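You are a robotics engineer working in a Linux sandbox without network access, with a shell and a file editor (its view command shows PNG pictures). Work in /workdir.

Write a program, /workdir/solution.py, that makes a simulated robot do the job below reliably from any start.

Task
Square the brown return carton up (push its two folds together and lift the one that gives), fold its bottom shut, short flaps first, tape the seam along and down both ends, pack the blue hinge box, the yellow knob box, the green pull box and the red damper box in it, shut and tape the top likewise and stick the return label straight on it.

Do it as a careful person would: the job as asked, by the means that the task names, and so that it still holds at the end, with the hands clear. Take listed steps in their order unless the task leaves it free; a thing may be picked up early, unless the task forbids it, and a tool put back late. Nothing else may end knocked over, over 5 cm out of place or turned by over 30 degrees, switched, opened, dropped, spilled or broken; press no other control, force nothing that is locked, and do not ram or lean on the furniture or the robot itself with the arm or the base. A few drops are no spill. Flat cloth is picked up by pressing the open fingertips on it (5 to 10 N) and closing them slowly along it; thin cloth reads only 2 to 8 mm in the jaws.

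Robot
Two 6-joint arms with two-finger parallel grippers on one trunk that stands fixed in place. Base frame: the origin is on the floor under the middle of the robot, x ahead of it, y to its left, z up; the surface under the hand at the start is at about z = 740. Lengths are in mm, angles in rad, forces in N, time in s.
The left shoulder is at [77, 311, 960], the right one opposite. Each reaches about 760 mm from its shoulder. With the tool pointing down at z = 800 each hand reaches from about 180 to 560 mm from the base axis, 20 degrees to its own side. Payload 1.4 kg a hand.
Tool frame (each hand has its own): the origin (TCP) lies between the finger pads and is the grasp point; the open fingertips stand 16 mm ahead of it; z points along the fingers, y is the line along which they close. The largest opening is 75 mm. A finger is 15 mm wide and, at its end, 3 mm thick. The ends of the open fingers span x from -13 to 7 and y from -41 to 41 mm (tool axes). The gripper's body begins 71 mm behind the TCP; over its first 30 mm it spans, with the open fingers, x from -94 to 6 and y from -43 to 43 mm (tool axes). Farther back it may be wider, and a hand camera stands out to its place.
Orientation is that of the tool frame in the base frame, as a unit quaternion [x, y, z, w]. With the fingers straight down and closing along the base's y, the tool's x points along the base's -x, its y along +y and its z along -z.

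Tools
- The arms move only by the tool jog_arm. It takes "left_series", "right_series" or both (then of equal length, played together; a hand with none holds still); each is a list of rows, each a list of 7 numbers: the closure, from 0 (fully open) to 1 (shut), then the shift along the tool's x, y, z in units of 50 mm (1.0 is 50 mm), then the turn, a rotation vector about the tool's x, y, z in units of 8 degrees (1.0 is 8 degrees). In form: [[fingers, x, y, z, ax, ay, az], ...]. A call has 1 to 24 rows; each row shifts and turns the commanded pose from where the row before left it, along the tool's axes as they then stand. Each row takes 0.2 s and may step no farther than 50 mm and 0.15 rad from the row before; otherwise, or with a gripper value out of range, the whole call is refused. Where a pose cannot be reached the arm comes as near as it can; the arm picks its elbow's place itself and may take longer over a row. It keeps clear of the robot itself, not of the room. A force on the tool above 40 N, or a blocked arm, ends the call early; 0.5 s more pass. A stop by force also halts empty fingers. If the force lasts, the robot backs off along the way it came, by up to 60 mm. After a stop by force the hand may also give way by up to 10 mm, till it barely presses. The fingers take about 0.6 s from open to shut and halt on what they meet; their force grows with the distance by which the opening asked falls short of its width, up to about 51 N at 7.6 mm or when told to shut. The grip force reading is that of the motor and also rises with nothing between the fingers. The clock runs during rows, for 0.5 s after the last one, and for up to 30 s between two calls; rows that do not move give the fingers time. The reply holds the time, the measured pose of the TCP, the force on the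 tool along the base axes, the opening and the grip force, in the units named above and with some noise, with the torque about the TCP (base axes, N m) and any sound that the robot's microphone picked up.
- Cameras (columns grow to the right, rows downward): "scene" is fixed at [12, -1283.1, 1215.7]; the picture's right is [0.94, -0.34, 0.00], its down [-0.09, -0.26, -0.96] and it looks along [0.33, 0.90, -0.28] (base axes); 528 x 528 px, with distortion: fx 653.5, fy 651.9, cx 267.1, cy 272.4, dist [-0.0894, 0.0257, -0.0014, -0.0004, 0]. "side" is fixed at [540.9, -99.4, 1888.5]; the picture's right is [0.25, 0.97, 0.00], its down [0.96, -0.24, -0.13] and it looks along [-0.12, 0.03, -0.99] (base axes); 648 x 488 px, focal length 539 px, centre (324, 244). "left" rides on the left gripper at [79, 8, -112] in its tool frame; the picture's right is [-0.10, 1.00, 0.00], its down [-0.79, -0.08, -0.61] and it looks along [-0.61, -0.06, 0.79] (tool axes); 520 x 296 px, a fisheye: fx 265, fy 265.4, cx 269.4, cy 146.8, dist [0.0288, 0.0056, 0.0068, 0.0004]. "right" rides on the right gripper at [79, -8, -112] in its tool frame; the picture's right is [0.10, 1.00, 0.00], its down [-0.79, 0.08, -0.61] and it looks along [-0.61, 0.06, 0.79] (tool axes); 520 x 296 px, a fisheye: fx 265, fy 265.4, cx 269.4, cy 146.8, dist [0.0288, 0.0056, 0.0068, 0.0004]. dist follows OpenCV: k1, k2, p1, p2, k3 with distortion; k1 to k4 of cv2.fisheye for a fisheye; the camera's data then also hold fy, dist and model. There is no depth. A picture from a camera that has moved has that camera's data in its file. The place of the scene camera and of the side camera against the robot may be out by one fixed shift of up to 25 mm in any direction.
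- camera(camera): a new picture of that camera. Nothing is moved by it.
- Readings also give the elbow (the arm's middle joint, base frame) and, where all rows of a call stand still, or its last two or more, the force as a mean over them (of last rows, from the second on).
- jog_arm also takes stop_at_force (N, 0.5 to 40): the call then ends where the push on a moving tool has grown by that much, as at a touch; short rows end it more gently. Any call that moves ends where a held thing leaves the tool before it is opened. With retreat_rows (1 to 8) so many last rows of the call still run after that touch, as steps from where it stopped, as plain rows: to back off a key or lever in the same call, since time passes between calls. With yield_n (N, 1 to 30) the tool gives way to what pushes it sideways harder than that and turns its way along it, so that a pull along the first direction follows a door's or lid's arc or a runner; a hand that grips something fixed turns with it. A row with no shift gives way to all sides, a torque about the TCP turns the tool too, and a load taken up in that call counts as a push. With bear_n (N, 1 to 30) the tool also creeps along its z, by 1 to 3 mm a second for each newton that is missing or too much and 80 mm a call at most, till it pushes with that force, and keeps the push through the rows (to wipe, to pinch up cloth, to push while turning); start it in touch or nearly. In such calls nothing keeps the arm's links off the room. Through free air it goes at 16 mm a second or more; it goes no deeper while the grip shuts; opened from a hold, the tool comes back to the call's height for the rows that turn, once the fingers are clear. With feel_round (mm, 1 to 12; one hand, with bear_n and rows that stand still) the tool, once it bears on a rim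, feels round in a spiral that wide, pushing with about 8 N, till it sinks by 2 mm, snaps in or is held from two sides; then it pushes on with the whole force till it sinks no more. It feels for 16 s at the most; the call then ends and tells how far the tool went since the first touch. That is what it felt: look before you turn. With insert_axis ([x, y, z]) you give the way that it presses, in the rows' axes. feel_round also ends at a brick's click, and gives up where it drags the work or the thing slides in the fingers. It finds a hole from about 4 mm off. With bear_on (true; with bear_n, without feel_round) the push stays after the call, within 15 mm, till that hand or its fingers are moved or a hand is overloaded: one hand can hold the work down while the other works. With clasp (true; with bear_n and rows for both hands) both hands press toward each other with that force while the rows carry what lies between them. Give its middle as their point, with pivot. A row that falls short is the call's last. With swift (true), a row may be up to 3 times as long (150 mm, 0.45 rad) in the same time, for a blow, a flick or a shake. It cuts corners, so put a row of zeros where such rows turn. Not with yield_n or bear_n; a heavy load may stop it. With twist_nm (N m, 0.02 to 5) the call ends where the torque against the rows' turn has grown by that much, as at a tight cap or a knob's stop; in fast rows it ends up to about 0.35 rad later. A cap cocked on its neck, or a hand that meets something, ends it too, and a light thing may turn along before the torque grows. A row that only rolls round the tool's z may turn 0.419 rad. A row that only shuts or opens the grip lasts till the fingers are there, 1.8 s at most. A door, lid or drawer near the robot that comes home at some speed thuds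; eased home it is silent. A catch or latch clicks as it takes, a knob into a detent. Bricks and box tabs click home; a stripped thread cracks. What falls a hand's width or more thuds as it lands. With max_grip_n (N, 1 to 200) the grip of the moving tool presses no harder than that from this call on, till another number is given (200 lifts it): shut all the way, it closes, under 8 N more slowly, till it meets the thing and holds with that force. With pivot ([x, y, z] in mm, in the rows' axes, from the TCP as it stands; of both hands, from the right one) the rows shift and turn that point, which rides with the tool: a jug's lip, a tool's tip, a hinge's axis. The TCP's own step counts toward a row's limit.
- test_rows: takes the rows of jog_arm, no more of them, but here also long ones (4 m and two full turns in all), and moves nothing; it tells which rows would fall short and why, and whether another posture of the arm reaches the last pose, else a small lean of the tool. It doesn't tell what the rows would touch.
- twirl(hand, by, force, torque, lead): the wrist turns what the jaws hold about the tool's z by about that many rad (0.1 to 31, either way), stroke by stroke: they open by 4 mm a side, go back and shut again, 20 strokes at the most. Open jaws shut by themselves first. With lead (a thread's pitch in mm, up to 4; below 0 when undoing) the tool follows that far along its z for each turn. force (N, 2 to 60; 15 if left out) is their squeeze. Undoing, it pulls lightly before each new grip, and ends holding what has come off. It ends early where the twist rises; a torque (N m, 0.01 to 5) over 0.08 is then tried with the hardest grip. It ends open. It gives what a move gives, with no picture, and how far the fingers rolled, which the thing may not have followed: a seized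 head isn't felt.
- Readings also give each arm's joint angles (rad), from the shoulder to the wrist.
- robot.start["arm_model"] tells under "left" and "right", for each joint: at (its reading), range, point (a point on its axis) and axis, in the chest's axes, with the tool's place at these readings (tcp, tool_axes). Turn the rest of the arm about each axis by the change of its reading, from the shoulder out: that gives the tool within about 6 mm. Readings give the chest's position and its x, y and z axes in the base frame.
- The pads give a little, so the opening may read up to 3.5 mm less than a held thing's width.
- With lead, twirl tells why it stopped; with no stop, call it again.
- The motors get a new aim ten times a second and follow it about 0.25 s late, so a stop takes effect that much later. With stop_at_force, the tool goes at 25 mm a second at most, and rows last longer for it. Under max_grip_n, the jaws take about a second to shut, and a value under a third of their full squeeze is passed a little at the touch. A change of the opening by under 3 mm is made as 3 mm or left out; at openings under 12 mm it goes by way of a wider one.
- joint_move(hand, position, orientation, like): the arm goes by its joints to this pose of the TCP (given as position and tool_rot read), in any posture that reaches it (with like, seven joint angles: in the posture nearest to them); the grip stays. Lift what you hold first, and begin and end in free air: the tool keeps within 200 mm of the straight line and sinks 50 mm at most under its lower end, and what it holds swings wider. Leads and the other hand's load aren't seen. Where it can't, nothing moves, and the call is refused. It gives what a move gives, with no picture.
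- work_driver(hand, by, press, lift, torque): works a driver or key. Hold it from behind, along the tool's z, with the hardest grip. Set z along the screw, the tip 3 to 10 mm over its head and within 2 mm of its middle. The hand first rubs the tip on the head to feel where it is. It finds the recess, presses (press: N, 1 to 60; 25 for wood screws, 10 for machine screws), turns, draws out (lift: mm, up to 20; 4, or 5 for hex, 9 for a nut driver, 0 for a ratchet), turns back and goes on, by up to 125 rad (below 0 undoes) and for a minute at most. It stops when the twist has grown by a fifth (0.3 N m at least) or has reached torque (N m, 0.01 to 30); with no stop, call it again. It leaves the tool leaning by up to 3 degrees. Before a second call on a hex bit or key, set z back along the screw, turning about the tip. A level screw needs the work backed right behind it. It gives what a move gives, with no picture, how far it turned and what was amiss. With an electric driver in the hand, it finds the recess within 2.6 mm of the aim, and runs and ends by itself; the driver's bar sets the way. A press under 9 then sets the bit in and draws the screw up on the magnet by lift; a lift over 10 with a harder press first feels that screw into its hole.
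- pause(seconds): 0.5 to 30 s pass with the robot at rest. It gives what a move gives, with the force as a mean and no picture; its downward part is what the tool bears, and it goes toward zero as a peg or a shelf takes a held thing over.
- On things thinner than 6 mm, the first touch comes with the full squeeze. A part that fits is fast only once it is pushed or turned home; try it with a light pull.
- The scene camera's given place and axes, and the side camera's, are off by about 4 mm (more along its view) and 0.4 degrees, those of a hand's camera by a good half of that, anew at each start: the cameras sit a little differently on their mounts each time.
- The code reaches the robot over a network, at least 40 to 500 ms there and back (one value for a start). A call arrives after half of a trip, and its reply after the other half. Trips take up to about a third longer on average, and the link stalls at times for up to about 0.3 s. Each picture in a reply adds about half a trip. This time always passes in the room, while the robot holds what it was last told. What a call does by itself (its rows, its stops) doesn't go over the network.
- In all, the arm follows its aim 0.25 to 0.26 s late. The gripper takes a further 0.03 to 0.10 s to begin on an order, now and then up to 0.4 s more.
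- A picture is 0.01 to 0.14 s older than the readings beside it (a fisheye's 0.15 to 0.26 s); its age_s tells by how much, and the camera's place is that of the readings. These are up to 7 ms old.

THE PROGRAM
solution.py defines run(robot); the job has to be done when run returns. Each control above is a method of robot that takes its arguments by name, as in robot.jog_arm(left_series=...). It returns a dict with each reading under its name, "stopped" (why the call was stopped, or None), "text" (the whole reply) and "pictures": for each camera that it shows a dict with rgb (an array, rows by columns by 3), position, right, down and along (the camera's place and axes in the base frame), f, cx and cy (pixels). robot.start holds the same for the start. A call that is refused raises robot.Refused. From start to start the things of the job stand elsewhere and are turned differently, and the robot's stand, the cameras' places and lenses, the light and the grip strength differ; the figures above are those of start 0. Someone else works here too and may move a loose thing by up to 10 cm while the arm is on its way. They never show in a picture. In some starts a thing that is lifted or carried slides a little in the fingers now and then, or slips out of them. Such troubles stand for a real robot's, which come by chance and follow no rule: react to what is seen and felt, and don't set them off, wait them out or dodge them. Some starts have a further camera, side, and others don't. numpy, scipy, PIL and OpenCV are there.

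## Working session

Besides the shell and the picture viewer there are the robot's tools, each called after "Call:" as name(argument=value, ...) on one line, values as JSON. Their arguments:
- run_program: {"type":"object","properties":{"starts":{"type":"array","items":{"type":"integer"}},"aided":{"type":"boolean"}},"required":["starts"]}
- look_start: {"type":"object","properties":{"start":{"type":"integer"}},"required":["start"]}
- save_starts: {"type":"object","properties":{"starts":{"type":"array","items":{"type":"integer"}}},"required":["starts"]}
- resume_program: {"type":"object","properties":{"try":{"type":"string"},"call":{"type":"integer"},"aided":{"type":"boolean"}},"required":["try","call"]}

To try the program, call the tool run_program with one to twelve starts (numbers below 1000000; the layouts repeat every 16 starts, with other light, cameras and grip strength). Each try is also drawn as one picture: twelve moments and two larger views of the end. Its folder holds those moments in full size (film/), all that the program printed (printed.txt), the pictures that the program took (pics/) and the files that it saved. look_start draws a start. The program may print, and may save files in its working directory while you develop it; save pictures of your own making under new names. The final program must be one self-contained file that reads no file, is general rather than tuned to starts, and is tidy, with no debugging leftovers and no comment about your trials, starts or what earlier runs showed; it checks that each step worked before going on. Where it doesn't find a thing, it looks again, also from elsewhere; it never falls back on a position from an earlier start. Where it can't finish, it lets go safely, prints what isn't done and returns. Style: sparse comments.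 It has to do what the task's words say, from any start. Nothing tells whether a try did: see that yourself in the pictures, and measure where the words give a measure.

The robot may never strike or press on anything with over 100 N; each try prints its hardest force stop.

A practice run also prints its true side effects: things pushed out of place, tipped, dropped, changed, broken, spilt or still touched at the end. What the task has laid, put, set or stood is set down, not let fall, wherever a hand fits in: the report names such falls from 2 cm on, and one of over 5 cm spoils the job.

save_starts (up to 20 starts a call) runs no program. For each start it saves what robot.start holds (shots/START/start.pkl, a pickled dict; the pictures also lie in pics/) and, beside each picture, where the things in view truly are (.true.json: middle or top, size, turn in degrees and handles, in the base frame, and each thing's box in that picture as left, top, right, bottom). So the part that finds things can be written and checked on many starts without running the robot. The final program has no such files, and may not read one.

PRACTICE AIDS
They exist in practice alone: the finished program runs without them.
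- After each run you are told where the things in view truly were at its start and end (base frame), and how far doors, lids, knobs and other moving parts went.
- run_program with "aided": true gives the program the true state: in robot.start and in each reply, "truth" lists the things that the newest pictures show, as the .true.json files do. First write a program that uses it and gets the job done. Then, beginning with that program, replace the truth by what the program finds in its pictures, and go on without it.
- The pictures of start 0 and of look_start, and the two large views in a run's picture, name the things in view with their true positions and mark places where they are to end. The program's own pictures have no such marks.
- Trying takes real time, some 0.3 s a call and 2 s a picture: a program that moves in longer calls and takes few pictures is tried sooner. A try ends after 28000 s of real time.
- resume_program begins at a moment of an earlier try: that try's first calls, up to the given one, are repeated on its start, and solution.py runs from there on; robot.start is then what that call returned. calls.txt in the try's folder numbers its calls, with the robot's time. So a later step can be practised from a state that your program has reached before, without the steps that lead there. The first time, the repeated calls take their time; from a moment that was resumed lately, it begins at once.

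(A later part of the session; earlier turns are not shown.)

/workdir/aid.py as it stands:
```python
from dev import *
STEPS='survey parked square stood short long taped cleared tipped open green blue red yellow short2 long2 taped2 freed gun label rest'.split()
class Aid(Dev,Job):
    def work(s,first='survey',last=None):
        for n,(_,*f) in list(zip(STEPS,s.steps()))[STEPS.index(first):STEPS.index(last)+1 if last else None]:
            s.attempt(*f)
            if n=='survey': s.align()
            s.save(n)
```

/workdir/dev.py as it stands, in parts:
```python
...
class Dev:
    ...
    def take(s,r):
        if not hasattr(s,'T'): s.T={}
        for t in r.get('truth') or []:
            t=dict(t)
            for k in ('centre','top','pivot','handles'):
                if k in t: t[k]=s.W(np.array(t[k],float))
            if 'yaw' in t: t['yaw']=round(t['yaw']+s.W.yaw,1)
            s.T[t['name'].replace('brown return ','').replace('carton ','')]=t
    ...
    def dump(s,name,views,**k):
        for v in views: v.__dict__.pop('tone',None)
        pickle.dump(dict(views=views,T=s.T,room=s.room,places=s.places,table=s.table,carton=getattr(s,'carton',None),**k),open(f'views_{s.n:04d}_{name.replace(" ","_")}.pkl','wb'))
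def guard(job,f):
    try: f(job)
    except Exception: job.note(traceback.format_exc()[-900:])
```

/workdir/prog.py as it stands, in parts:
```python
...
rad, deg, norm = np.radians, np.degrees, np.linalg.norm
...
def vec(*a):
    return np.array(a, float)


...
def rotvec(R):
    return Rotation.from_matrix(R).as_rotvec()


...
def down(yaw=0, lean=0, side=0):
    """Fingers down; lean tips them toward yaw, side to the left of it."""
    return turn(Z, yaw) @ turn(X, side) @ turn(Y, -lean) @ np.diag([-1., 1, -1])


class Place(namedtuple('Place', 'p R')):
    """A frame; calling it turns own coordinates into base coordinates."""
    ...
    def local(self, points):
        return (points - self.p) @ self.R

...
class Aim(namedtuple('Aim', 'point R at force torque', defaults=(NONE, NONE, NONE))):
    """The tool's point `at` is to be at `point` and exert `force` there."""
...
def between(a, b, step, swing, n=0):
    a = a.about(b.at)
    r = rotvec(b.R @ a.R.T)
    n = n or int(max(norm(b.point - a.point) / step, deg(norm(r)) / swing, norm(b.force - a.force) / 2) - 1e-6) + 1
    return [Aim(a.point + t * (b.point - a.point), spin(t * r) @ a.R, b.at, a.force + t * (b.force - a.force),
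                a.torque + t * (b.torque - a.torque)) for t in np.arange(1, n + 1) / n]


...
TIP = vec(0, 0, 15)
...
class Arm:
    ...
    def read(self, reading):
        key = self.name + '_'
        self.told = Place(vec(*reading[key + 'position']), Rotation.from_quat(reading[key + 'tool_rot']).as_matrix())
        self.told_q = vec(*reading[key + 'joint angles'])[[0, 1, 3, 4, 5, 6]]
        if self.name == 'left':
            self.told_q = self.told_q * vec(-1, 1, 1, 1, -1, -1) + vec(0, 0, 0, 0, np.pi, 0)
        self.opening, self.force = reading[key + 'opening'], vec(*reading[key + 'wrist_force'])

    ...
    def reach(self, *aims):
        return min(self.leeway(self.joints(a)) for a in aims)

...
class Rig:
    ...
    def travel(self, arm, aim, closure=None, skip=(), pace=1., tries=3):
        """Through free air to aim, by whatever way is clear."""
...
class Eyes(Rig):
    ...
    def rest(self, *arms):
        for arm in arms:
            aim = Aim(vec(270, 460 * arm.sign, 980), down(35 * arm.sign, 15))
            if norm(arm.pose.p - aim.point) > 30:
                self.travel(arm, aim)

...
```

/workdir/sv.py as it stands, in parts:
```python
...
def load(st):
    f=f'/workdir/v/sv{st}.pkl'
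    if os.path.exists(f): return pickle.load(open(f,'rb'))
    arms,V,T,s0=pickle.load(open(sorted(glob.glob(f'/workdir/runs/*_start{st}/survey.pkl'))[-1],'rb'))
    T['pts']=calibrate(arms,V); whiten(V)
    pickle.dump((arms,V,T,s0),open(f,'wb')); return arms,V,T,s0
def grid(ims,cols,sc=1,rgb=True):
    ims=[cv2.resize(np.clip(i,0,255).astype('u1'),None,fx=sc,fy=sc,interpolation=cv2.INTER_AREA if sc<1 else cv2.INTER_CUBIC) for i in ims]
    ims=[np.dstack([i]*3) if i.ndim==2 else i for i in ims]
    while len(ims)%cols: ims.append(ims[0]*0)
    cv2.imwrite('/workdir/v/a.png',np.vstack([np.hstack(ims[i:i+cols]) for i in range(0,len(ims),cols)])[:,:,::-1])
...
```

View /workdir/v/a.png

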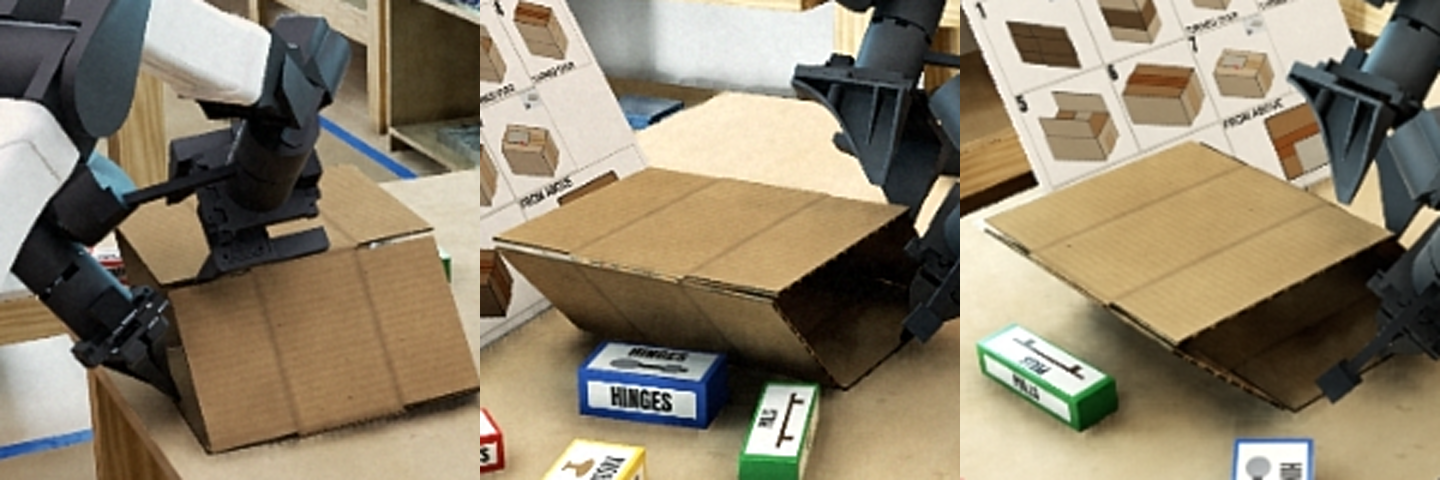

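```bash
cd /workdir && python3 - <<'E'
import re,glob
for f in sorted(glob.glob('runs/0[89]*/log.txt')+glob.glob('runs/1*/log.txt')):
    L=open(f).read().split('\n')
    for i,l in enumerate(L):
        if ' floor ' in l and 'under' in L[i+1]:
            fl=float(l.split()[-1]); m=re.findall(r'-?\d+',L[i+1].split('under r')[1])
            nxt=next((x for x in L[i:i+6] if 'carton [' in x),'')
            print(f.split('/')[1],round(fl,1),'z-floor',round(int(m[2])-740-fl,1),'miss',m[3:6],'rot',m[6:9],'F',m[9:12],nxt.split('|')[-1])
E
```

```text
083_start24 1.7 z-floor 1.3 miss ['-2', '4', '1'] rot ['0', '0', '0'] F ['0', '-1', '0']  fb -1 lw 135 rb 4 rw 2
083_start26 1.6 z-floor 0.4 miss ['-3', '6', '1'] rot ['2', '0', '1'] F ['-2', '-5', '3']  fb -1 lw 135 rb 4 rw 135
083_start27 1.6 z-floor 0.4 miss ['0', '2', '1'] rot ['1', '0', '1'] F ['-2', '-1', '1']  lw 134 rb 4 rw 134
083_start30 3.8 z-floor 0.2 miss ['0', '4', '1'] rot ['1', '0', '1'] F ['0', '-4', '3']  fb -1 lw 134 rb 4 rw 134
087_start35 1.2 z-floor 1.8 miss ['-2', '3', '0'] rot ['0', '0', '0'] F ['-1', '-1', '1']  fb -1 lw 135 rb 4 rw 135
087_start37 1.3 z-floor 0.7 miss ['0', '5', '1'] rot ['1', '0', '0'] F ['-1', '-2', '1']  fb -1 lw 135 rb 4 rw 135
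087_start41 0.9 z-floor 1.1 miss ['-2', '4', '1'] rot ['0', '0', '0'] F ['3', '-2', '1']  fb -1 lw 132 rb 4 rw 132
087_start44 2.5 z-floor 0.5 miss ['-3', '2', '1'] rot ['0', '0', '1'] F ['-2', '-2', '2']  fb -1 lw 134 rb 4 rw 134
088_start32 1.4 z-floor 1.6 miss ['-2', '4', '0'] rot ['0', '0', '0'] F ['3', '-3', '0']  fb -1 lw 135 rb 4 rw 135
088_start33 1.8 z-floor 1.2 miss ['3', '2', '0'] rot ['0', '-1', '0'] F ['-1', '0', '0']  fb -2 lw 132 rb 5 rw 132
088_start37 0.6 z-floor 1.4 miss ['-4', '4', '0'] rot ['1', '0', '1'] F ['-2', '-1', '1']  fb -1 lw 134 rb 4 rw 134
088_start38 1.6 z-floor 1.4 miss ['2', '1', '0'] rot ['0', '0', '0'] F ['-2', '-1', '1']  fb -1 lw 132 rb 4 rw 132
088_start41 1.7 z-floor 0.3 miss ['0', '5', '1'] rot ['0', '0', '1'] F ['2', '-2', '1']  fb -1 lw 132 rb 4 rw 132
088_start42 0.9 z-floor 1.1 miss ['-1', '6', '1'] rot ['1', '0', '1'] F ['-1', '-1', '2']  fb -1 lb 2 lw 134 rb 4 rw 134
088_start46 2.1 z-floor 1.9 miss ['2', '1', '-1'] rot ['0', '0', '0'] F ['-1', '-2', '0']  fb -1 lw 133 rb 4 rw 133
088_start47 0.3 z-floor 1.7 miss ['-1', '4', '0'] rot ['1', '0', '1'] F ['-1', '-1', '0']  fb -1 lw 132 rb 4 rw 132
095_start32 0.4 z-floor 0.6 miss ['0', '4', '1'] rot ['0', '0', '0'] F ['0', '-3', '2']  fb -1 lw 135 rb 4 rw 135
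095_start34 4.0 z-floor -0.0 miss ['-1', '4', '1'] rot ['1', '0', '0'] F ['-1', '-1', '1']  fb -1 lw 135 rb 4 rw 135
095_start39 1.9 z-floor 0.1 miss ['-1', '5', '1'] rot ['0', '0', '1'] F ['0', '-3', '1']  fb -1 lw 134 rb 4 rw 134
095_start40 1.3 z-floor 0.7 miss ['-3', '7', '1'] rot ['1', '0', '1'] F ['0', '-3', '1']  lw 135 rb 4 rw 135
095_start41 1.2 z-floor 0.8 miss ['1', '0', '1'] rot ['0', '0', '0'] F ['0', '0', '1']  fb -1 lw 134 rb 4 rw 134
095_start46 2.0 z-floor 1.0 miss ['-1', '1', '0'] rot ['0', '0', '0'] F ['-1', '-1', '1']  fb -1 lw 133 rb 4 rw 133
095_start47 0.3 z-floor 0.7 miss ['-3', '3', '0'] rot ['1', '0', '1'] F ['-1', '0', '1']  fb -1 lw 131 rb 4 rw 131
104_start48 1.2 z-floor 0.8 miss ['-1', '3', '0'] rot ['1', '0', '0'] F ['2', '-2', '1']  fb -1 lw 134 rb 4 rw 134
104_start49 2.2 z-floor 0.8 miss ['-4', '5', '0'] rot ['1', '1', '0'] F ['0', '-1', '0']  fb -1 lw 133 rb 4 rw 133
104_start50 3.6 z-floor 3.4 miss ['-3', '-1', '-2'] rot ['0', '1', '0'] F ['-2', '0', '1']  fb 4 lw 128 rw 128
104_start51 2.5 z-floor 1.5 miss ['0', '2', '0'] rot ['0', '0', '0'] F ['-1', '-1', '0']  fb -1 lw 134 rb 4 rw 134
104_start52 2.3 z-floor 0.7 miss ['2', '3', '1'] rot ['0', '-1', '0'] F ['0', '-2', '2']  fb -2 lw 134 rb 4 rw 134
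104_start53 1.9 z-floor 0.1 miss ['-1', '5', '1'] rot ['1', '0', '1'] F ['-2', '-3', '2']  fb -1 lw 135 rb 4 rw 135
104_start54 1.5 z-floor 0.5 miss ['0', '3', '1'] rot ['1', '0', '0'] F ['-1', '-1', '1']  lw 135 rb 3 rw 135
104_start55 1.5 z-floor 0.5 miss ['0', '3', '1'] rot ['0', '-1', '1'] F ['1', '-2', '2']  fb -1 lw 134 rb 4 rw 134
104_start56 1.6 z-floor 0.4 miss ['-3', '8', '1'] rot ['1', '0', '1'] F ['2', '-4', '2']  fb -1 lw 135 rb 4 rw 135
104_start57 2.0 z-floor 1.0 miss ['0', '3', '1'] rot ['1', '0', '0'] F ['-3', '-2', '2']  fb -1 lw 135 rb 4 rw 135
104_start58 1.0 z-floor 2.0 miss ['1', '3', '0'] rot ['0', '0', '0'] F ['0', '-1', '0']  fb -1 lw 133 rb 4 rw 133
104_start59 1.5 z-floor 0.5 miss ['1', '8', '1'] rot ['1', '-1', '1'] F ['-1', '-4', '2']  lw 134 rb 4 rw 134
```

```bash
cd /workdir && ./lg 104_start54 long2 taped2 | tail -32; sed -n 1224,1240p runs/104_start54/calls.txt; tail -5 runs/104_start54/log.txt | cut -c1-300
```

```text
1163 roller [0 -130 -58] [-128 -58 80 -90 0] [5.1 0.3 -3.7] [0. 0. 0.]
1164 heard: rip, rip, rip
1164 stroke 20 [-3 -93 8]
1165 carton [508 -71 792] yaw -83 tilt 90 | bb 90 bt 90 fb 90 ft 90 lb 90 lt 90 lw 88 rb 90 rt 94 rw 88
1167 roller [-2 -92 9] [-90 12 78 0 9] [5.4 0.4 0. ] [0. 0. 0.]
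1168 heard: rip
1170 heard: rip
1170 roller [2 -69 8] [-70 12 70 0 12] [5.3 0.5 0. ] [0. 0. 0.]
1174 heard: rip
1176 heard: rip
1178 heard: rip
1180 heard: rip
1183 heard: rip
1185 heard: rip
1187 heard: rip
1189 heard: rip
1191 heard: rip
1201 roller [0 131 -1] [130 0 15 90 0] [0.6 -1. -1.2] [0. 0. 0.]
1205 roller [0 129 -12] [130 -10 5 90 0] [0.6 -0.7 -0.9] [0. 0. 0.]
1205 hold [18. 10. 0.] [44 -35 -83]
1211 hold l [447 -68 841] miss [3 -2 7] [-1 -1 0] F [-1 0 13] o 0
1212 carton [508 -71 792] yaw -83 tilt 90 | bb 90 bt 90 fb 90 ft 90 lb 90 lt 90 lw 88 rb 90 rt 94 rw 88 | red tape gun [406 178 907] -84.2 91
1216 heard: rip
1218 heard: rip
1227 right hand out of reach, approached as far as the arm can: row 1 (row 1: the arm would meet the robot's body; short by 6.0 mm and 0.017 rad)
1227 roller [6 116 -28] [126 -58 5 90 0] [0.9 1.1 -11.9] [3.1 -2. 0. ]
1227 hold l [449 -68 842] miss [1 -2 6] [-1 -1 0] F [-3 1 12] o 0
1228 carton [508 -71 792] yaw -83 tilt 90 | bb 90 bt 90 fb 90 ft 90 lb 90 lt 90 lw 88 rb 90 rt 94 rw 88 | red tape gun [412 176 883] -88.2 88
1232 right hand out of reach, approached as far as the arm can: row 1 (row 1: the arm would meet the robot's body; short by 3.0 mm and 0.14 rad)
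1232 TROUBLE joint_move was refused: it found no way there; nothing moved ['<lambda>', 'tape', 'handle', '<lambda>', 'lay_gun', 'travel']
1236 955, in each
prog.Trouble: joint_move was refused: it found no way there; nothing moved
1224 2083.3 s jog_arm
1225 2084.2 s jog_arm
1226 2085.2 s jog_arm
1227 2086.3 s jog_arm
1228 2086.5 s camera
1229 2086.7 s camera
1230 2088.9 s jog_arm
1231 2093.7 s jog_arm
1232 2094.5 s jog_arm
1233 2095.8 s jog_arm
1234 2097.7 s jog_arm
1235 2099.0 s jog_arm
1236 2101.0 s jog_arm
    r=super().call(control,**args); s.n+=1; s.clock=r.get('clock',s.clock); s.take(r)
  File "/workdir/prog.py", line 367, in call
    raise Trouble(f'{control} was refused: {refusal}')
prog.Trouble: joint_move was refused: it found no way there; nothing moved
```

```bash
cd /workdir && grep -h -i "out of reach" runs/104*/log.txt | cut -c1-260; ./lg 104_start58 open yellow
```

```text
[1020 1634s]  right hand out of reach, approached as far as the arm can: row 1 (row 1: the arm can't take that pose from this posture; short by 0.0 mm and 0.052 rad)
[1227 2086s]  right hand out of reach, approached as far as the arm can: row 1 (row 1: the arm would meet the robot's body; short by 6.0 mm and 0.017 rad)
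[1232 2094s]  right hand out of reach, approached as far as the arm can: row 1 (row 1: the arm would meet the robot's body; short by 3.0 mm and 0.14 rad)
[582 997s] stopped in row 3 (left hand): the force on the tool passed its limit at 40 N (the readings are from after the stop); the commanded pose is now the measured one left hand out of reach, approached as far as the arm can: row 2 (row 2: the arm can't tak
[754 1239s] stopped in row 3 (left hand): the force on the tool passed its limit at 40 N (the readings are from after the stop); the commanded pose is now the measured one left hand out of reach, approached as far as the arm can: row 3 (row 3: the arm can't ta
[1164 1905s]  right hand out of reach, approached as far as the arm can: row 1 (row 1: the arm would meet the robot's body; short by 8.0 mm and 0.035 rad)
[744 1308s]  left hand out of reach, approached as far as the arm can: row 2 (row 2: the arm would meet the robot's body; short by 12.0 mm and 0.0 rad)
[745 1309s]  left hand out of reach, approached as far as the arm can: row 1 (row 1: the arm would meet the robot's body; short by 24.0 mm and 0.035 rad)
[746 1310s]  left hand out of reach, approached as far as the arm can: row 1 (row 1: the arm would meet the robot's body; short by 27.0 mm and 0.035 rad)
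[747 1311s]  left hand out of reach, approached as far as the arm can: row 1 (row 1: the arm would meet the robot's body; short by 35.0 mm and 0.035 rad)
[748 1313s]  left hand out of reach, approached as far as the arm can: row 1 (row 1: the arm would meet the robot's body; short by 25.0 mm and 0.017 rad)
[795 1389s]  left hand out of reach, approached as far as the arm can: row 1 (row 1: the arm would meet the robot's body; short by 5.0 mm and 0.0 rad)
[796 1390s]  left hand out of reach, approached as far as the arm can: row 1 (row 1: the arm would meet the robot's body; short by 31.0 mm and 0.035 rad)
[797 1391s]  left hand out of reach, approached as far as the arm can: row 1 (row 1: the arm would meet the robot's body; short by 30.0 mm and 0.035 rad)
[798 1392s]  left hand out of reach, approached as far as the arm can: row 1 (row 1: the arm would meet the robot's body; short by 38.0 mm and 0.035 rad)
[799 1393s]  left hand out of reach, approached as far as the arm can: row 1 (row 1: the arm would meet the robot's body; short by 26.0 mm and 0.017 rad)
== 104_start58
610 off [0.9 -0.3 0.1]
623 found green [508 300 123] err [1 0 0] q72
623 green [508 300 755] 123 (array([0, 0, -100]), True)
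626 found green hover [506 299 123] err [-1 -1 0] q95
629 over l [504 300 779] miss [2 -1 1] [0 0 0] F [-1 0 0] o 64
630 down l [505 300 751] miss [2 -1 -1] [0 0 0] F [0 0 1] o 64
631 box l [504 300 749] miss [2 -1 1] [0 0 0] F [1 1 3] o 39
641 in l [383 38 767] miss [-2 0 -4] [0 1 0] F [1 0 -1] o 39
642 carton [487 37 792] yaw -83 tilt 90 | bb 90 bt 1 fb 90 lb 92 lw 92 rb 91 rw 92 | green pull box [382 39 767] -83.2 5
646 inside green 484
648 carton [487 38 792] yaw -83 tilt 90 | bb 90 bt 1 fb 90 lb 90 lt -1 lw 92 rb 91 rw 92 | green pull box [381 39 762] -83.2 0
667 shell [412 31 7 -2 3 0 1 1] err [2 0 0 0 2 1 -1 2] q81
668 CHECKPOINT green
668 off [0.3 1.2 0. ]
681 found blue [372 301 113] err [0 0 0] q83
681 blue [372 301 759] 113 (array([0, 0, -100]), True)
685 found blue hover [373 301 113] err [0 0 0] q98
688 over l [372 302 788] miss [1 -1 0] [0 0 0] F [-1 0 0] o 75
689 down l [370 301 759] miss [3 1 -1] [0 0 0] F [1 0 1] o 75
690 box l [371 302 758] miss [2 0 0] [0 0 0] F [0 1 2] o 54
700 in l [439 51 768] miss [0 -4 -1] [-1 0 0] F [0 -2 4] o 54
701 carton [488 38 792] yaw -83 tilt 90 | bb 90 bt 1 fb 90 lb 90 lt -4 lw 92 rb 90 rw 92 | blue hinge box [439 53 769] -83.2 7
705 inside blue 636
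707 carton [491 39 792] yaw -83 tilt 90 | bb 90 bt 1 fb 90 lb 90 lt -1 lw 92 rb 90 rw 92 | blue hinge box [440 53 765] -83.2 3
726 shell [417 32 7 -2 3 1 1 -1] err [2 0 1 0 3 2 0 0] q80
727 CHECKPOINT blue
727 off [5.1 1.5 0.5]
740 found red [255 284 118] err [0 -1 0] q78
740 red [255 284 754] 118 (array([0, 0, -100]), True)
743 found red hover [255 285 118] err [0 0 0] q97
744 left hand out of reach, approached as far as the arm can: row 2 (row 2: the arm would meet the robot's body; short by 12.0 mm and 0.0 rad)
745 left hand out of reach, approached as far as the arm can: row 1 (row 1: the arm would meet the robot's body; short by 24.0 mm and 0.035 rad)
746 left hand out of reach, approached as far as the arm can: row 1 (row 1: the arm would meet the robot's body; short by 27.0 mm and 0.035 rad)
746 over l [252 286 792] miss [4 -1 -13] [0 0 0] F [0 -1 1] o 69
747 left hand out of reach, approached as far as the arm can: row 1 (row 1: the arm would meet the robot's body; short by 35.0 mm and 0.035 rad)
747 down l [251 286 792] miss [4 -1 -43] [0 0 0] F [0 0 1] o 69
748 left hand out of reach, approached as far as the arm can: row 1 (row 1: the arm would meet the robot's body; short by 25.0 mm and 0.017 rad)
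748 box l [251 286 791] miss [4 -1 -42] [0 0 -1] F [0 0 0] o 39
749 TROUBLE a place is out of the left arm's reach ['pack', 'handle', '<lambda>', 'put_in', 'travel']
778 shell [417 31 7 -2 4 -1 1 3] err [2 -1 1 -1 3 1 0 4] q78
778 AGAIN a place is out of the left arm's reach
778 off [4.8 0.3 0.5]
791 found red [247 279 118] err [0 -1 0] q82
791 red [247 279 754] 118 (array([0, 0, -100]), True)
794 found red hover [247 280 118] err [0 0 1] q97
795 left hand out of reach, approached as far as the arm can: row 1 (row 1: the arm would meet the robot's body; short by 5.0 mm and 0.0 rad)
796 left hand out of reach, approached as far as the arm can: row 1 (row 1: the arm would meet the robot's body; short by 31.0 mm and 0.035 rad)
797 left hand out of reach, approached as far as the arm can: row 1 (row 1: the arm would meet the robot's body; short by 30.0 mm and 0.035 rad)
797 over l [245 279 795] miss [2 1 -16] [0 0 0] F [0 0 2] o 69
798 left hand out of reach, approached as far as the arm can: row 1 (row 1: the arm would meet the robot's body; short by 38.0 mm and 0.035 rad)
798 down l [245 279 795] miss [2 1 -46] [0 0 0] F [0 0 1] o 69
799 left hand out of reach, approached as far as the arm can: row 1 (row 1: the arm would meet the robot's body; short by 26.0 mm and 0.017 rad)
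799 box l [244 278 793] miss [3 2 -44] [0 -1 0] F [0 0 1] o 48
800 TROUBLE a place is out of the left arm's reach ['pack', 'handle', '<lambda>', 'put_in', 'travel']
806 stopped in row 6 (left hand): the force on the tool passed its limit at 42 N (the readings are from after the stop); the commanded pose is now the
806 at l [6 -3 158 26 90 -112] p [245 279 781] told [251 283 786] sent [250 282 766] F [-2 0 6] o 0
807 carton [491 39 792] yaw -83 tilt 90 | bb 90 bt 1 fb 90 lb 90 lt -1 lw 92 rb 90 rw 92
830 shell [417 33 7 -1 4 1 1 0] err [3 2 0 0 4 2 0 1] q89
830 AGAIN a place is out of the left arm's reach
830 off [5.4 2.6 0.1]
850 shell [418 32 7 -2 5 0 0 1] err [3 0 0 -1 4 2 -1 1] q86
851 CHECKPOINT red
851 off [5.7 0.8 -0.2]
864 found yellow [413 429 35] err [-1 0 6] q76
864 yellow [413 429 759] 35 (array([0, 0, -100]), True)
867 found yellow hover [414 430 30] err [0 1 0] q94
869 over l [415 429 788] miss [-1 1 0] [0 0 0] F [0 -1 0] o 75
870 down l [416 429 762] miss [-2 1 -4] [0 0 0] F [0 -1 1] o 75
871 box l [413 427 759] miss [1 2 -1] [0 0 0] F [-1 0 1] o 49
881 in l [444 47 812] miss [1 0 -7] [0 0 0] F [2 -2 4] o 49
882 carton [491 39 792] yaw -83 tilt 90 | bb 90 bt 1 fb 90 lb 90 lt -1 lw 92 rb 90 rw 92 | yellow knob box [441 48 806] -84.2 6
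886 inside yellow 1102
888 carton [491 39 792] yaw -83 tilt 90 | bb 90 bt 1 fb 90 lb 90 lt -1 lw 92 rb 90 rw 92 | yellow knob box [442 47 803] -83.2 3
907 shell [417 33 7 -1 4 0 1 4] err [2 1 0 1 4 1 0 4] q77
```

```bash
cd /workdir && for s in 48 49 51 52 53 54 55 56 57 58 59; do grep -E "roller .*\[126 -58|tape \[|tape spot" runs/104_start$s/log.txt | sed -E 's/^\[[0-9]+ [0-9]+s\]//; s/ +/ /g' | tr '\n' '|' | sed "s/^/$s /"; echo; done | cut -c1-420
```

```text
48  tape spot [437 -85 740] 6.000000000000001 33 36| roller [ 6 130 -62] [126 -58 0 90 0] [ 0.8 -0.2 -0.8] [ 3.2 -2.6 0. ]| tape [100 100 100]| tape spot [443 -85 740] 6.000000000000001 12 -2| roller [ 4 129 -61] [126 -58 0 90 0] [ 0.9 -0.1 -0.6] [ 6.9 -2.3 0. ]| tape [100 100 100]|
49  tape spot [437 -85 740] 6.000000000000001 32 38| roller [ 5 129 -63] [126 -58 0 90 0] [ 0.8 -0.1 -0.7] [ 2.5 -0.1 0. ]| tape [100 100 100]| tape spot [455 -85 740] 8.0 10 7| roller [ 2 129 -68] [126 -58 10 90 0] [ 0.6 -0.2 -1. ] [ 5.7 -2.7 0. ]| tape [100 100 100]|
51  tape spot [437 -85 740] 6.000000000000001 33 40| roller [ 3 129 -63] [126 -58 0 90 0] [ 0.9 -0.1 -1.1] [2.6 1.9 0. ]| tape [100 100 100]| tape spot [443 -85 740] 6.000000000000001 11 5| roller [ 7 129 -61] [126 -58 5 90 0] [ 0.9 0. -0.8] [ 7.1 -2.8 0. ]| tape [100 100 100]|
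52  tape spot [437 -65 740] 8.0 19 22| roller [ 3 128 -61] [126 -58 0 90 0] [ 0.9 -0.1 -0.9] [ 2.9 -2.5 0. ]| tape [100 100 100]| tape spot [455 -73 740] 9.999999999999998 1 0| roller [ 5 129 -62] [126 -58 5 90 0] [ 1.1 -0. -1. ] [ 4.9 -6. 0. ]| tape [100 100 100]|
53  tape spot [437 -85 740] 6.000000000000001 34 38| roller [ -1 128 -63] [126 -58 0 90 0] [ 0.7 -0.2 -0.6] [ 2.3 -1.6 0. ]| tape [100 100 100]| tape spot [443 -85 740] 6.000000000000001 12 2| roller [ 6 129 -61] [126 -58 0 90 0] [ 1. 0. -0.7] [ 3.1 -4.7 0. ]| tape [100 100 100]|
54  tape spot [437 -85 740] 6.000000000000001 33 6| roller [ 7 131 -63] [126 -58 0 90 0] [ 0.8 -0.3 -0.8] [ 3.2 -1.5 0. ]| tape [100 85 100]| tape spot [443 -85 740] 6.000000000000001 11 7| roller [ 6 116 -28] [126 -58 5 90 0] [ 0.9 1.1 -11.9] [ 3.1 -2. 0. ]|
55  tape spot [437 -85 740] 6.000000000000001 31 35| roller [ 2 126 -59] [126 -58 0 90 0] [ 0.2 0.1 -0.9] [ 2.2 -2.4 0. ]| tape [100 100 100]| tape spot [455 -85 740] 8.0 10 6| roller [ 5 111 -25] [126 -58 15 90 0] [ 0.8 1. -11.9] [ 6.4 -5.5 0. ]| tape [100 100 55]| tape spot [455 -85 740] 8.0 10 -108| roller [ 6 129 -63] [126 -58 15 90 0] [ 0.4 0. -0.7] [ 5.3 -5.5 0. ]| tape [100 100 100]|
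56  tape spot [437 -85 740] 6.000000000000001 32 37| roller [ 7 129 -61] [126 -58 0 90 0] [ 0.8 0. -0.9] [ 2.4 -2.7 0. ]| tape [100 100 100]| tape spot [443 -85 740] 6.000000000000001 11 6| roller [ 1 126 -63] [126 -58 5 90 0] [-0.2 -0. -1. ] [ 3.7 -3.4 0. ]| tape [100 100 100]|
57  tape spot [437 -55 740] 9.5 19 28| roller [ 1 128 -60] [126 -58 0 90 0] [ 0.7 -0.2 -0.9] [2.5 1.2 0. ]| tape [100 100 100]| tape spot [449 -63 740] 10.499999999999998 -7 -9| roller [ 1 128 -64] [126 -58 20 90 0] [-0. -0.1 -0.4] [ 4.6 -1.3 0. ]| tape [100 100 100]|
58  tape spot [437 -85 740] 6.000000000000001 33 35| roller [ 7 129 -59] [126 -58 0 90 0] [ 1. 0. -1.1] [ 2.6 -3.1 0. ]| tape [100 100 100]| tape spot [449 -85 740] 7.0 11 -4| roller [ 2 125 -63] [126 -58 0 90 0] [ 0.3 0.1 -0.6] [ 4.9 -4.2 0. ]| tape [100 100 100]|
59  tape spot [437 -85 740] 6.000000000000001 34 35| roller [ 3 128 -63] [126 -58 0 90 0] [ 0.9 -0. -0.6] [ 2.8 -1.2 0. ]| tape [100 100 100]| tape spot [443 -85 740] 6.000000000000001 11 4| roller [ 6 128 -62] [126 -58 5 90 0] [ 0.9 0.1 -0.4] [ 6.3 -2.4 0. ]| tape [100 100 100]|
```

```bash
cd /workdir && for s in 48 53 54 55 56; do echo == $s; ./lg 104_start$s long2 taped2 | grep -A12 -E "^[0-9]+ hold \[" | grep -E "roller|carton|hold l" | sed -E 's/\| bb.*\| red tape/|/' | head -6; done; python3 - <<'E'
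from sv import *
ims=[]
for st in (54,55,53):
    fs=sorted(glob.glob(f'runs/104_start{st}/shot_*_scene.pkl'))
    L=open(f'runs/104_start{st}/log.txt').read().split('\n')
    ns=[int(l[1:].split()[0]) for l in L if '[126 -58' in l]
    n=ns[1]
    c=pickle.load(open(f'runs/104_start{st}/shot_{n+1:04d}_scene.pkl','rb')); im=c['rgb']
    T={t['name']:t for t in c['truth']}
    t=T['red tape gun']; p=np.array(t['centre'])+(0,-100,-40)-c['position']; u=c['cx']+c['f']*(p@c['right'])/(p@c['along']); v=c['cy']+c['f']*(p@c['down'])/(p@c['along'])
    u,v=int(u),int(v); ims.append(np.pad(im,((200,200),(200,200),(0,0)))[v+200-110:v+200+90,u+200-100:u+200+100])
grid(ims,3,2.4)
E
```

```text
== 48
1186 hold l [453 -69 842] miss [8 -3 6] [-1 -1 0] F [-2 1 12] o 0
1187 carton [522 -75 792] yaw -83 tilt 90 | gun [411 178 894] -83.8 91
1202 roller [4 129 -61] [126 -58 0 90 0] [0.9 -0.1 -0.6] [6.9 -2.3 0. ]
1202 hold l [464 -72 843] miss [-3 1 5] [0 1 0] F [-2 1 6] o 0
1203 carton [529 -77 792] yaw -82 tilt 90 | gun [411 177 844] -82.8 91
== 53
1077 hold l [456 -68 842] miss [3 -2 6] [-1 0 0] F [-2 3 14] o 0
1078 carton [518 -75 792] yaw -82 tilt 90 | gun [406 184 893] -82.5 91
1093 roller [6 129 -61] [126 -58 0 90 0] [1. 0. -0.7] [3.1 -4.7 0. ]
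1093 hold l [455 -70 843] miss [4 0 5] [0 -1 0] F [-5 7 13] o 0
1094 carton [518 -75 792] yaw -82 tilt 90 | gun [407 183 841] -81.5 91
== 54
1211 hold l [447 -68 841] miss [3 -2 7] [-1 -1 0] F [-1 0 13] o 0
1212 carton [508 -71 792] yaw -83 tilt 90 | gun [406 178 907] -84.2 91
1227 roller [6 116 -28] [126 -58 5 90 0] [0.9 1.1 -11.9] [3.1 -2. 0. ]
1227 hold l [449 -68 842] miss [1 -2 6] [-1 -1 0] F [-3 1 12] o 0
1228 carton [508 -71 792] yaw -83 tilt 90 | gun [412 176 883] -88.2 88
== 55
1508 hold l [457 -67 841] miss [7 -4 7] [-1 -1 0] F [-2 1 10] o 0
1509 carton [519 -78 792] yaw -87 tilt 90 | gun [436 167 931] -88.8 91
1524 roller [5 111 -25] [126 -58 15 90 0] [0.8 1. -11.9] [6.4 -5.5 0. ]
1524 hold l [478 -78 843] miss [-14 8 5] [2 3 -1] F [-1 1 3] o 0
1525 carton [520 -78 792] yaw -87 tilt 90 | gun [442 162 906] -91.8 88
1754 hold l [457 -64 841] miss [7 -7 7] [-1 -1 0] F [-3 1 11] o 0
== 56
1148 hold l [451 -71 843] miss [3 -3 5] [-1 0 0] F [-1 1 12] o 0
1149 carton [513 -76 792] yaw -83 tilt 90 | gun [401 173 906] -83.8 91
1164 roller [1 126 -63] [126 -58 5 90 0] [-0.2 -0. -1. ] [3.7 -3.4 0. ]
1164 hold l [450 -73 844] miss [3 0 4] [0 0 0] F [-3 3 11] o 0
1165 carton [513 -77 792] yaw -83 tilt 90 | gun [403 169 856] -83.8 91
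```

View /workdir/v/a.png

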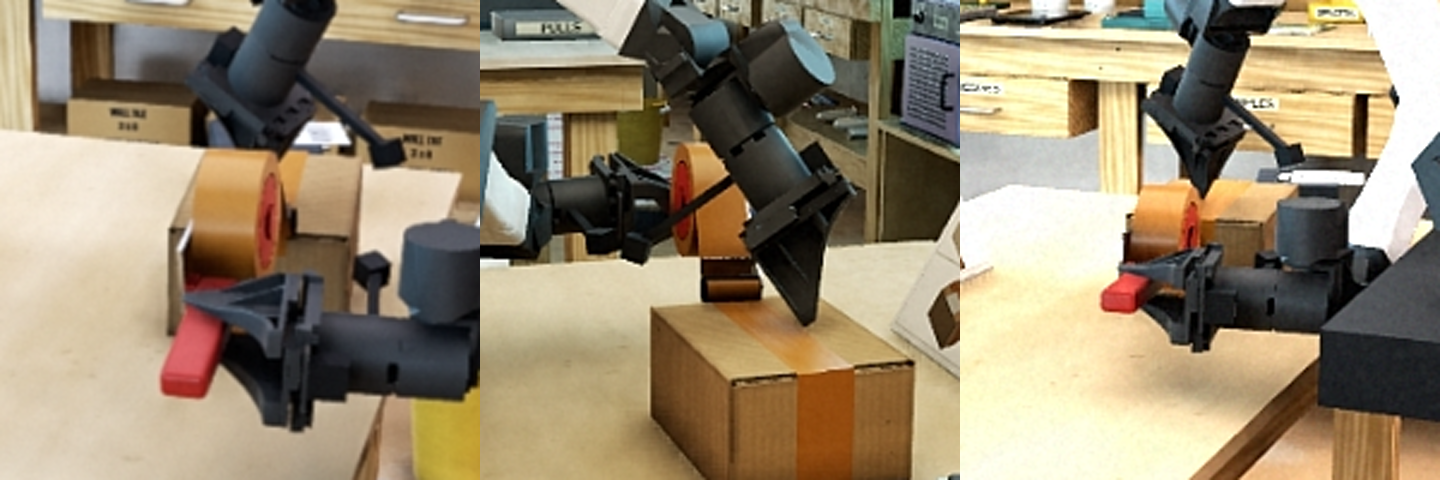

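```bash
cd /workdir && cat sol_aid.py; cat mk.py; cat > solution.py <<'E'
import sys; sys.path.insert(0,'/workdir')
from aid import *
def run(robot):
    b=Aid(robot); b.take(robot.start); guard(b,go)
def go(b):
    out=[]; rng=np.random.default_rng(1)
    for arm in b.arms:
        s=arm.sign
        b.travel(arm,Aim(vec(330,300*s,950),down(0,10)))
        n=0
        while n<90:
            y=rng.uniform(100,560)*s; yaw=rng.uniform(-125,125); lean=rng.choice([0,0,10,25]); z=rng.uniform(750,800)
            A=[Aim(vec(x,y,z),down(yaw,lean),TIP) for x in np.linspace(320,150,18)]
            if arm.reach(*A[:8])<3: continue
            n+=1
            P=[Place(a.tcp,a.R) for a in between(arm.aim,A[0],1000,30,6)[:-1]+A]
            cur=arm.sent; rows=[]
            for p in P:
                rows.append([0.,*(cur.local(p.p)/50).tolist(),*(deg(rotvec(cur.R.T@p.R))/8).tolist()]); cur=p
            r=robot.test_rows(**{arm.name+'_series':rows})
            out.append((arm.name,y,yaw,lean,z,r['text']))
        b.rest(arm)
    pickle.dump((out,robot.start['chest position']),open('probe.pkl','wb'))
E
```

```text
import sys; sys.path.insert(0,'/workdir')
from aid import *
def main(b): b.take(b.robot.start); b.work()
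def run(robot): guard(Aid(robot),main)
import glob,sys
src=''.join(open(f).read() for f in sorted(glob.glob('/workdir/src/[a-y]_*.py')))
open('/workdir/prog.py','w').write(src+'\nI=lambda v: np.round(v).astype(int)\n')
```

Call:
run_program(starts=[58], aided=true)

```text
start 58: the program ran to its end; ended at 1 s after 1 calls; force stops 0; side effects: none; picture: runs/105_start58/film.png
truly, at the start (base frame, mm): brown return carton middle [416.0, 11.0, 742.0], turned -95.0 degrees; blue hinge box middle [383.0, 306.0, 759.0], turned 113.0 degrees; brown return carton inside top [371.0, 15.0, 818.0], turned -95.0 degrees; yellow knob box middle [424.0, 434.0, 759.0], turned 30.0 degrees; green pull box middle [517.0, 305.0, 755.0], turned 124.0 degrees; red damper box middle [265.0, 289.0, 754.0], turned 118.0 degrees; return label middle [461.0, -487.0, 815.0], turned -78.0 degrees; brown return carton left bottom flap middle [334.0, 54.0, 748.0], turned to 0.0 degrees (shut 90.0, open 0.0); label feeder middle [486.0, -481.0, 777.0], turned -78.0 degrees; brown return carton left wall middle [419.0, 46.0, 748.0], turned to 2.0 degrees (shut 90.0, open 0.0); red tape gun middle [470.0, -325.0, 769.0], turned 0.0 degrees; brown return carton front bottom flap middle [327.0, 19.0, 742.0], turned to 0.0 degrees (shut 90.0, open 0.0); brown return carton right bottom flap middle [314.0, -165.0, 744.0], turned to -0.0 degrees (shut 90.0, open 0.0); brown return carton left top flap middle [504.0, 39.0, 748.0], turned to 0.0 degrees (shut 90.0, open 0.0); brown return carton right wall middle [399.0, -173.0, 744.0], turned to 2.0 degrees (shut 90.0, open 0.0); brown return carton back bottom flap middle [314.0, -130.0, 751.0], turned to 0.0 degrees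 (shut 90.0, open 0.0)
truly, at the end (base frame, mm): brown return carton middle [416.0, 11.0, 742.0], turned -95.0 degrees; blue hinge box middle [383.0, 306.0, 759.0], turned 113.0 degrees; brown return carton inside top [371.0, 15.0, 818.0], turned -95.0 degrees; yellow knob box middle [424.0, 434.0, 759.0], turned 30.0 degrees; green pull box middle [517.0, 305.0, 755.0], turned 124.0 degrees; red damper box middle [265.0, 289.0, 754.0], turned 118.0 degrees; return label middle [461.0, -487.0, 815.0], turned -78.0 degrees; label feeder middle [486.0, -481.0, 777.0], turned -78.0 degrees; red tape gun middle [470.0, -325.0, 769.0], turned 0.0 degrees; brown return carton left bottom flap middle [334.0, 54.0, 748.0], turned to 0.0 degrees (shut 90.0, open 0.0); brown return carton right bottom flap middle [314.0, -165.0, 744.0], turned to -0.0 degrees (shut 90.0, open 0.0); brown return carton left wall middle [419.0, 46.0, 748.0], turned to 2.0 degrees (shut 90.0, open 0.0); brown return carton right wall middle [399.0, -173.0, 744.0], turned to 2.0 degrees (shut 90.0, open 0.0); brown return carton front bottom flap middle [327.0, 19.0, 742.0], turned to 0.0 degrees (shut 90.0, open 0.0); brown return carton back bottom flap middle [314.0, -130.0, 751.0], turned to 0.0 degrees (shut 90.0, open 0.0); brown return carton back wall middle [402.0, -138.0, 751.0], turned to 178.0 degrees (shut 90.0, open 0.0)
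truly, parts that move: brown return carton left bottom flap turns from 90 (shut) to 0 (open) degrees: 0 at the start, 0 to 0 on the way, 0 at the end; brown return carton left wall turns from 90 (shut) to 0 (open) degrees: 2 at the start, 2 to 2 on the way, 2 at the end; brown return carton front bottom flap turns from 90 (shut) to 0 (open) degrees: 0 at the start, 0 to 0 on the way, 0 at the end; brown return carton right bottom flap turns from 90 (shut) to 0 (open) degrees: -0 at the start, -0 to -0 on the way, -0 at the end; brown return carton left top flap turns from 90 (shut) to 0 (open) degrees: 0 at the start, 0 to 0 on the way, 0 at the end; brown return carton right wall turns from 90 (shut) to 0 (open) degrees: 2 at the start, 2 to 2 on the way, 2 at the end; brown return carton back bottom flap turns from 90 (shut) to 0 (open) degrees: 0 at the start, 0 to 0 on the way, 0 at the end; brown return carton back wall turns from 90 (shut) to 0 (open) degrees: 178 at the start, 178 to 178 on the way, 178 at the end
```

```bash
cd /workdir && cat runs/105_start58/log.txt | tail -12
```

```text
[1 1s] Traceback (most recent call last):
  File "/workdir/dev.py", line 84, in guard
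    try: f(job)
         ~^^^^^
  File "solution.py", line 20, in go
    r=robot.test_rows(**{arm.name+'_series':rows})
      ^^^^^
NameError: name 'robot' is not defined
```

```bash
cd /workdir && sed -i 's/r=robot.test_rows/r=b.robot.test_rows/; s/robot.start\[.chest position.\])/b.robot.start["chest position"])/' solution.py && python3 -m pyflakes solution.py 2>&1 | grep -v "may be undefined" | head; grep -n robot solution.py
```

```text
python3.13: No module named pyflakes
3:def run(robot):
4:    b=Aid(robot); b.take(robot.start); guard(b,go)
20:            r=b.robot.test_rows(**{arm.name+'_series':rows})
23:    pickle.dump((out,b.robot.start["chest position"]),open('probe.pkl','wb'))
```

Call:
run_program(starts=[58], aided=true)

```text
start 58: the program ran to its end; ended at 39 s after 184 calls; force stops 0; side effects: none; picture: runs/106_start58/film.png
truly, at the start (base frame, mm): brown return carton middle [416.0, 11.0, 742.0], turned -95.0 degrees; blue hinge box middle [383.0, 306.0, 759.0], turned 113.0 degrees; brown return carton inside top [371.0, 15.0, 818.0], turned -95.0 degrees; yellow knob box middle [424.0, 434.0, 759.0], turned 30.0 degrees; green pull box middle [517.0, 305.0, 755.0], turned 124.0 degrees; red damper box middle [265.0, 289.0, 754.0], turned 118.0 degrees; return label middle [461.0, -487.0, 815.0], turned -78.0 degrees; brown return carton left bottom flap middle [334.0, 54.0, 748.0], turned to 0.0 degrees (shut 90.0, open 0.0); label feeder middle [486.0, -481.0, 777.0], turned -78.0 degrees; brown return carton left wall middle [419.0, 46.0, 748.0], turned to 2.0 degrees (shut 90.0, open 0.0); red tape gun middle [470.0, -325.0, 769.0], turned 0.0 degrees; brown return carton front bottom flap middle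 [327.0, 19.0, 742.0], turned to 0.0 degrees (shut 90.0, open 0.0); brown return carton right bottom flap middle [314.0, -165.0, 744.0], turned to -0.0 degrees (shut 90.0, open 0.0); brown return carton left top flap middle [504.0, 39.0, 748.0], turned to 0.0 degrees (shut 90.0, open 0.0); brown return carton right wall middle [399.0, -173.0, 744.0], turned to 2.0 degrees (shut 90.0, open 0.0); brown return carton back bottom flap middle [314.0, -130.0, 751.0], turned to 0.0 degrees (shut 90.0, open 0.0)
truly, at the end (base frame, mm): brown return carton middle [416.0, 11.0, 742.0], turned -95.0 degrees; blue hinge box middle [383.0, 306.0, 759.0], turned 113.0 degrees; brown return carton inside top [371.0, 15.0, 818.0], turned -95.0 degrees; yellow knob box middle [424.0, 434.0, 759.0], turned 30.0 degrees; green pull box middle [517.0, 305.0, 755.0], turned 124.0 degrees; red damper box middle [265.0, 289.0, 754.0], turned 118.0 degrees; return label middle [461.0, -487.0, 815.0], turned -78.0 degrees; label feeder middle [486.0, -481.0, 777.0], turned -78.0 degrees; red tape gun middle [470.0, -325.0, 769.0], turned 0.0 degrees; brown return carton right bottom flap middle [314.0, -165.0, 744.0], turned to -0.0 degrees (shut 90.0, open 0.0); brown return carton right wall middle [399.0, -173.0, 744.0], turned to 2.0 degrees (shut 90.0, open 0.0); brown return carton back bottom flap middle [314.0, -130.0, 751.0], turned to 0.0 degrees (shut 90.0, open 0.0); brown return carton back wall middle [402.0, -138.0, 751.0], turned to 178.0 degrees (shut 90.0, open 0.0); brown return carton right top flap middle [483.0, -181.0, 744.0], turned to -0.0 degrees (shut 90.0, open 0.0)
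truly, parts that move: brown return carton left bottom flap turns from 90 (shut) to 0 (open) degrees: 0 at the start, 0 to 0 on the way, 0 at the end; brown return carton left wall turns from 90 (shut) to 0 (open) degrees: 2 at the start, 2 to 2 on the way, 2 at the end; brown return carton front bottom flap turns from 90 (shut) to 0 (open) degrees: 0 at the start, 0 to 0 on the way, 0 at the end; brown return carton right bottom flap turns from 90 (shut) to 0 (open) degrees: -0 at the start, -0 to -0 on the way, -0 at the end; brown return carton left top flap turns from 90 (shut) to 0 (open) degrees: 0 at the start, 0 to 0 on the way, 0 at the end; brown return carton right wall turns from 90 (shut) to 0 (open) degrees: 2 at the start, 2 to 2 on the way, 2 at the end; brown return carton back bottom flap turns from 90 (shut) to 0 (open) degrees: 0 at the start, 0 to 0 on the way, 0 at the end; brown return carton back wall turns from 90 (shut) to 0 (open) degrees: 178 at the start, 178 to 178 on the way, 178 at the end
```

```bash
cd /workdir && cp sol_aid.py solution.py; python3 - <<'E'
from dev import *
out,chest=pickle.load(open('runs/106_start58/probe.pkl','rb'))
for o in out[:3]: print(o)
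E
sed -n 1,40p mock.py
```

```text
('left', 335.43794736211805, 112.61592408148383, np.int64(0), 797.4324723568621, "left hand would fall short: row 14, 15, 16, 17, 18, 19, 20, 21, 22, 23 (row 14: the arm would meet the robot's body; short by 5.0 mm and 0.0 rad; no clear posture reaches the last pose from here)")
('left', 243.44246792482332, -19.16838775685609, np.int64(0), 791.385129691022, "left hand would fall short: row 18, 19, 20, 21, 22, 23 (row 18: the arm would meet the robot's body; short by 11.0 mm and 0.0 rad; no clear posture reaches the last pose from here)")
('left', 288.2316027298142, 12.398421918264887, np.int64(0), 787.6756554337403, "left hand would fall short: row 17, 18, 19, 20, 21, 22, 23 (row 17: the arm would meet the robot's body; short by 8.0 mm and 0.0 rad; no clear posture reaches the last pose from here)")
"""Kinematic stand-in: runs the job on believed places, reports reach and collision trouble."""
from aid import *
import inspect,t7
class Mock(Aid):
    t=0; verbose=1
    def __init__(s,lay):
        r=t7.R(); r.start=pickle.load(open('shots/0/start.pkl','rb')); super().__init__(r); s.bad=[]
        fs=[f for f in sorted(glob.glob('runs/*/ck_survey.pkl')) if int(f.split('start')[1].split('/')[0])%16==lay]; f=f'v/ck{lay}.pkl'
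        if not fs and not os.path.exists(f):
            arms,V,T,s0=pickle.load(open(f'runs/077_start{lay+16}/survey.pkl','rb'))
            for v in V: v.past_arms=v.free
            s.arms=s.left,s.right=arms; s.room['unseen']=[]; s.take_stock(V); pickle.dump({k:v for k,v in s.__dict__.items() if k!='robot'},open(f,'wb'))
        s.__dict__.update(pickle.load(open(fs[-1] if fs else f,'rb'))); s.T={}
    def note(s,*a):
        if s.verbose>1 or a[0] in os.environ.get('N','').split(','): print('  ',*a)
    def st(s,*a,**k): pass
    tell=save=dump=look=st
    def check_stayed(s,n,*a): return s.places[n]
    def hub(s): return np.ones(3,bool)
    def take_gun(s,g): s.right.opening=22; return super().take_gun(g)
    def call(s,c,**a): s.t+=a.get('seconds',.3); return {}
    def flag(s,m):
        fr=[f for f in inspect.stack() if f.function not in ('flag','play','move','go','follow','grip','settle','roll','press','travel','route','rest')][0]
        m=f'{fr.function}:{fr.lineno} {m}'
        if m not in s.bad[-3:]: s.bad.append(m); s.verbose and print('  ',m)
    def play(s,paths,**o):
        n=max(map(len,paths.values())); s.t+=.2*n+.8*(n//24+1); worst={}
        for i in range(n):
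            for arm,p in paths.items():
                a=arm.aim=p[min(i,len(p)-1)]; arm.aim_q=q=arm.joints(a); arm.told_q=q-arm.error(q); arm.told=Place(*arm.chain(arm.told_q,True)[:2]); arm.sent=arm.told
            for arm in paths:
                q=arm.aim_q; names=[k for k,b in s.room.items() for _ in b]+['shoulder','other']; g=s.gaps(arm,q); g[list(FINGER_ENDS)]+=8
                if len(arm.balls): g[-len(arm.balls):,names.index('table')]+=40
                vals={'reach':(arm.leeway(q)-1,I(deg(q)))}
                for k in set(names)-{'carton','work',*([s.busy] if hasattr(s,'busy') else [])}: c=g[:,[n_==k for n_ in names]]; vals[k]=(c.min()-{'robot':4,'other':15}.get(k,0),c.min(1).argmin())
                for k,v in vals.items():
                    if v[0]<worst.get((arm.name,k),(-.5,))[0]: worst[arm.name,k]=v
        if worst: s.flag(' '.join(f'{a[0]}/{k} {v[0]:.0f} {v[1]}' for (a,k),v in worst.items()))
    def route(s,arm,goal,skip):
        names=[k for k,b in s.room.items() if k not in skip for _ in b]+['shoulder','other']
```

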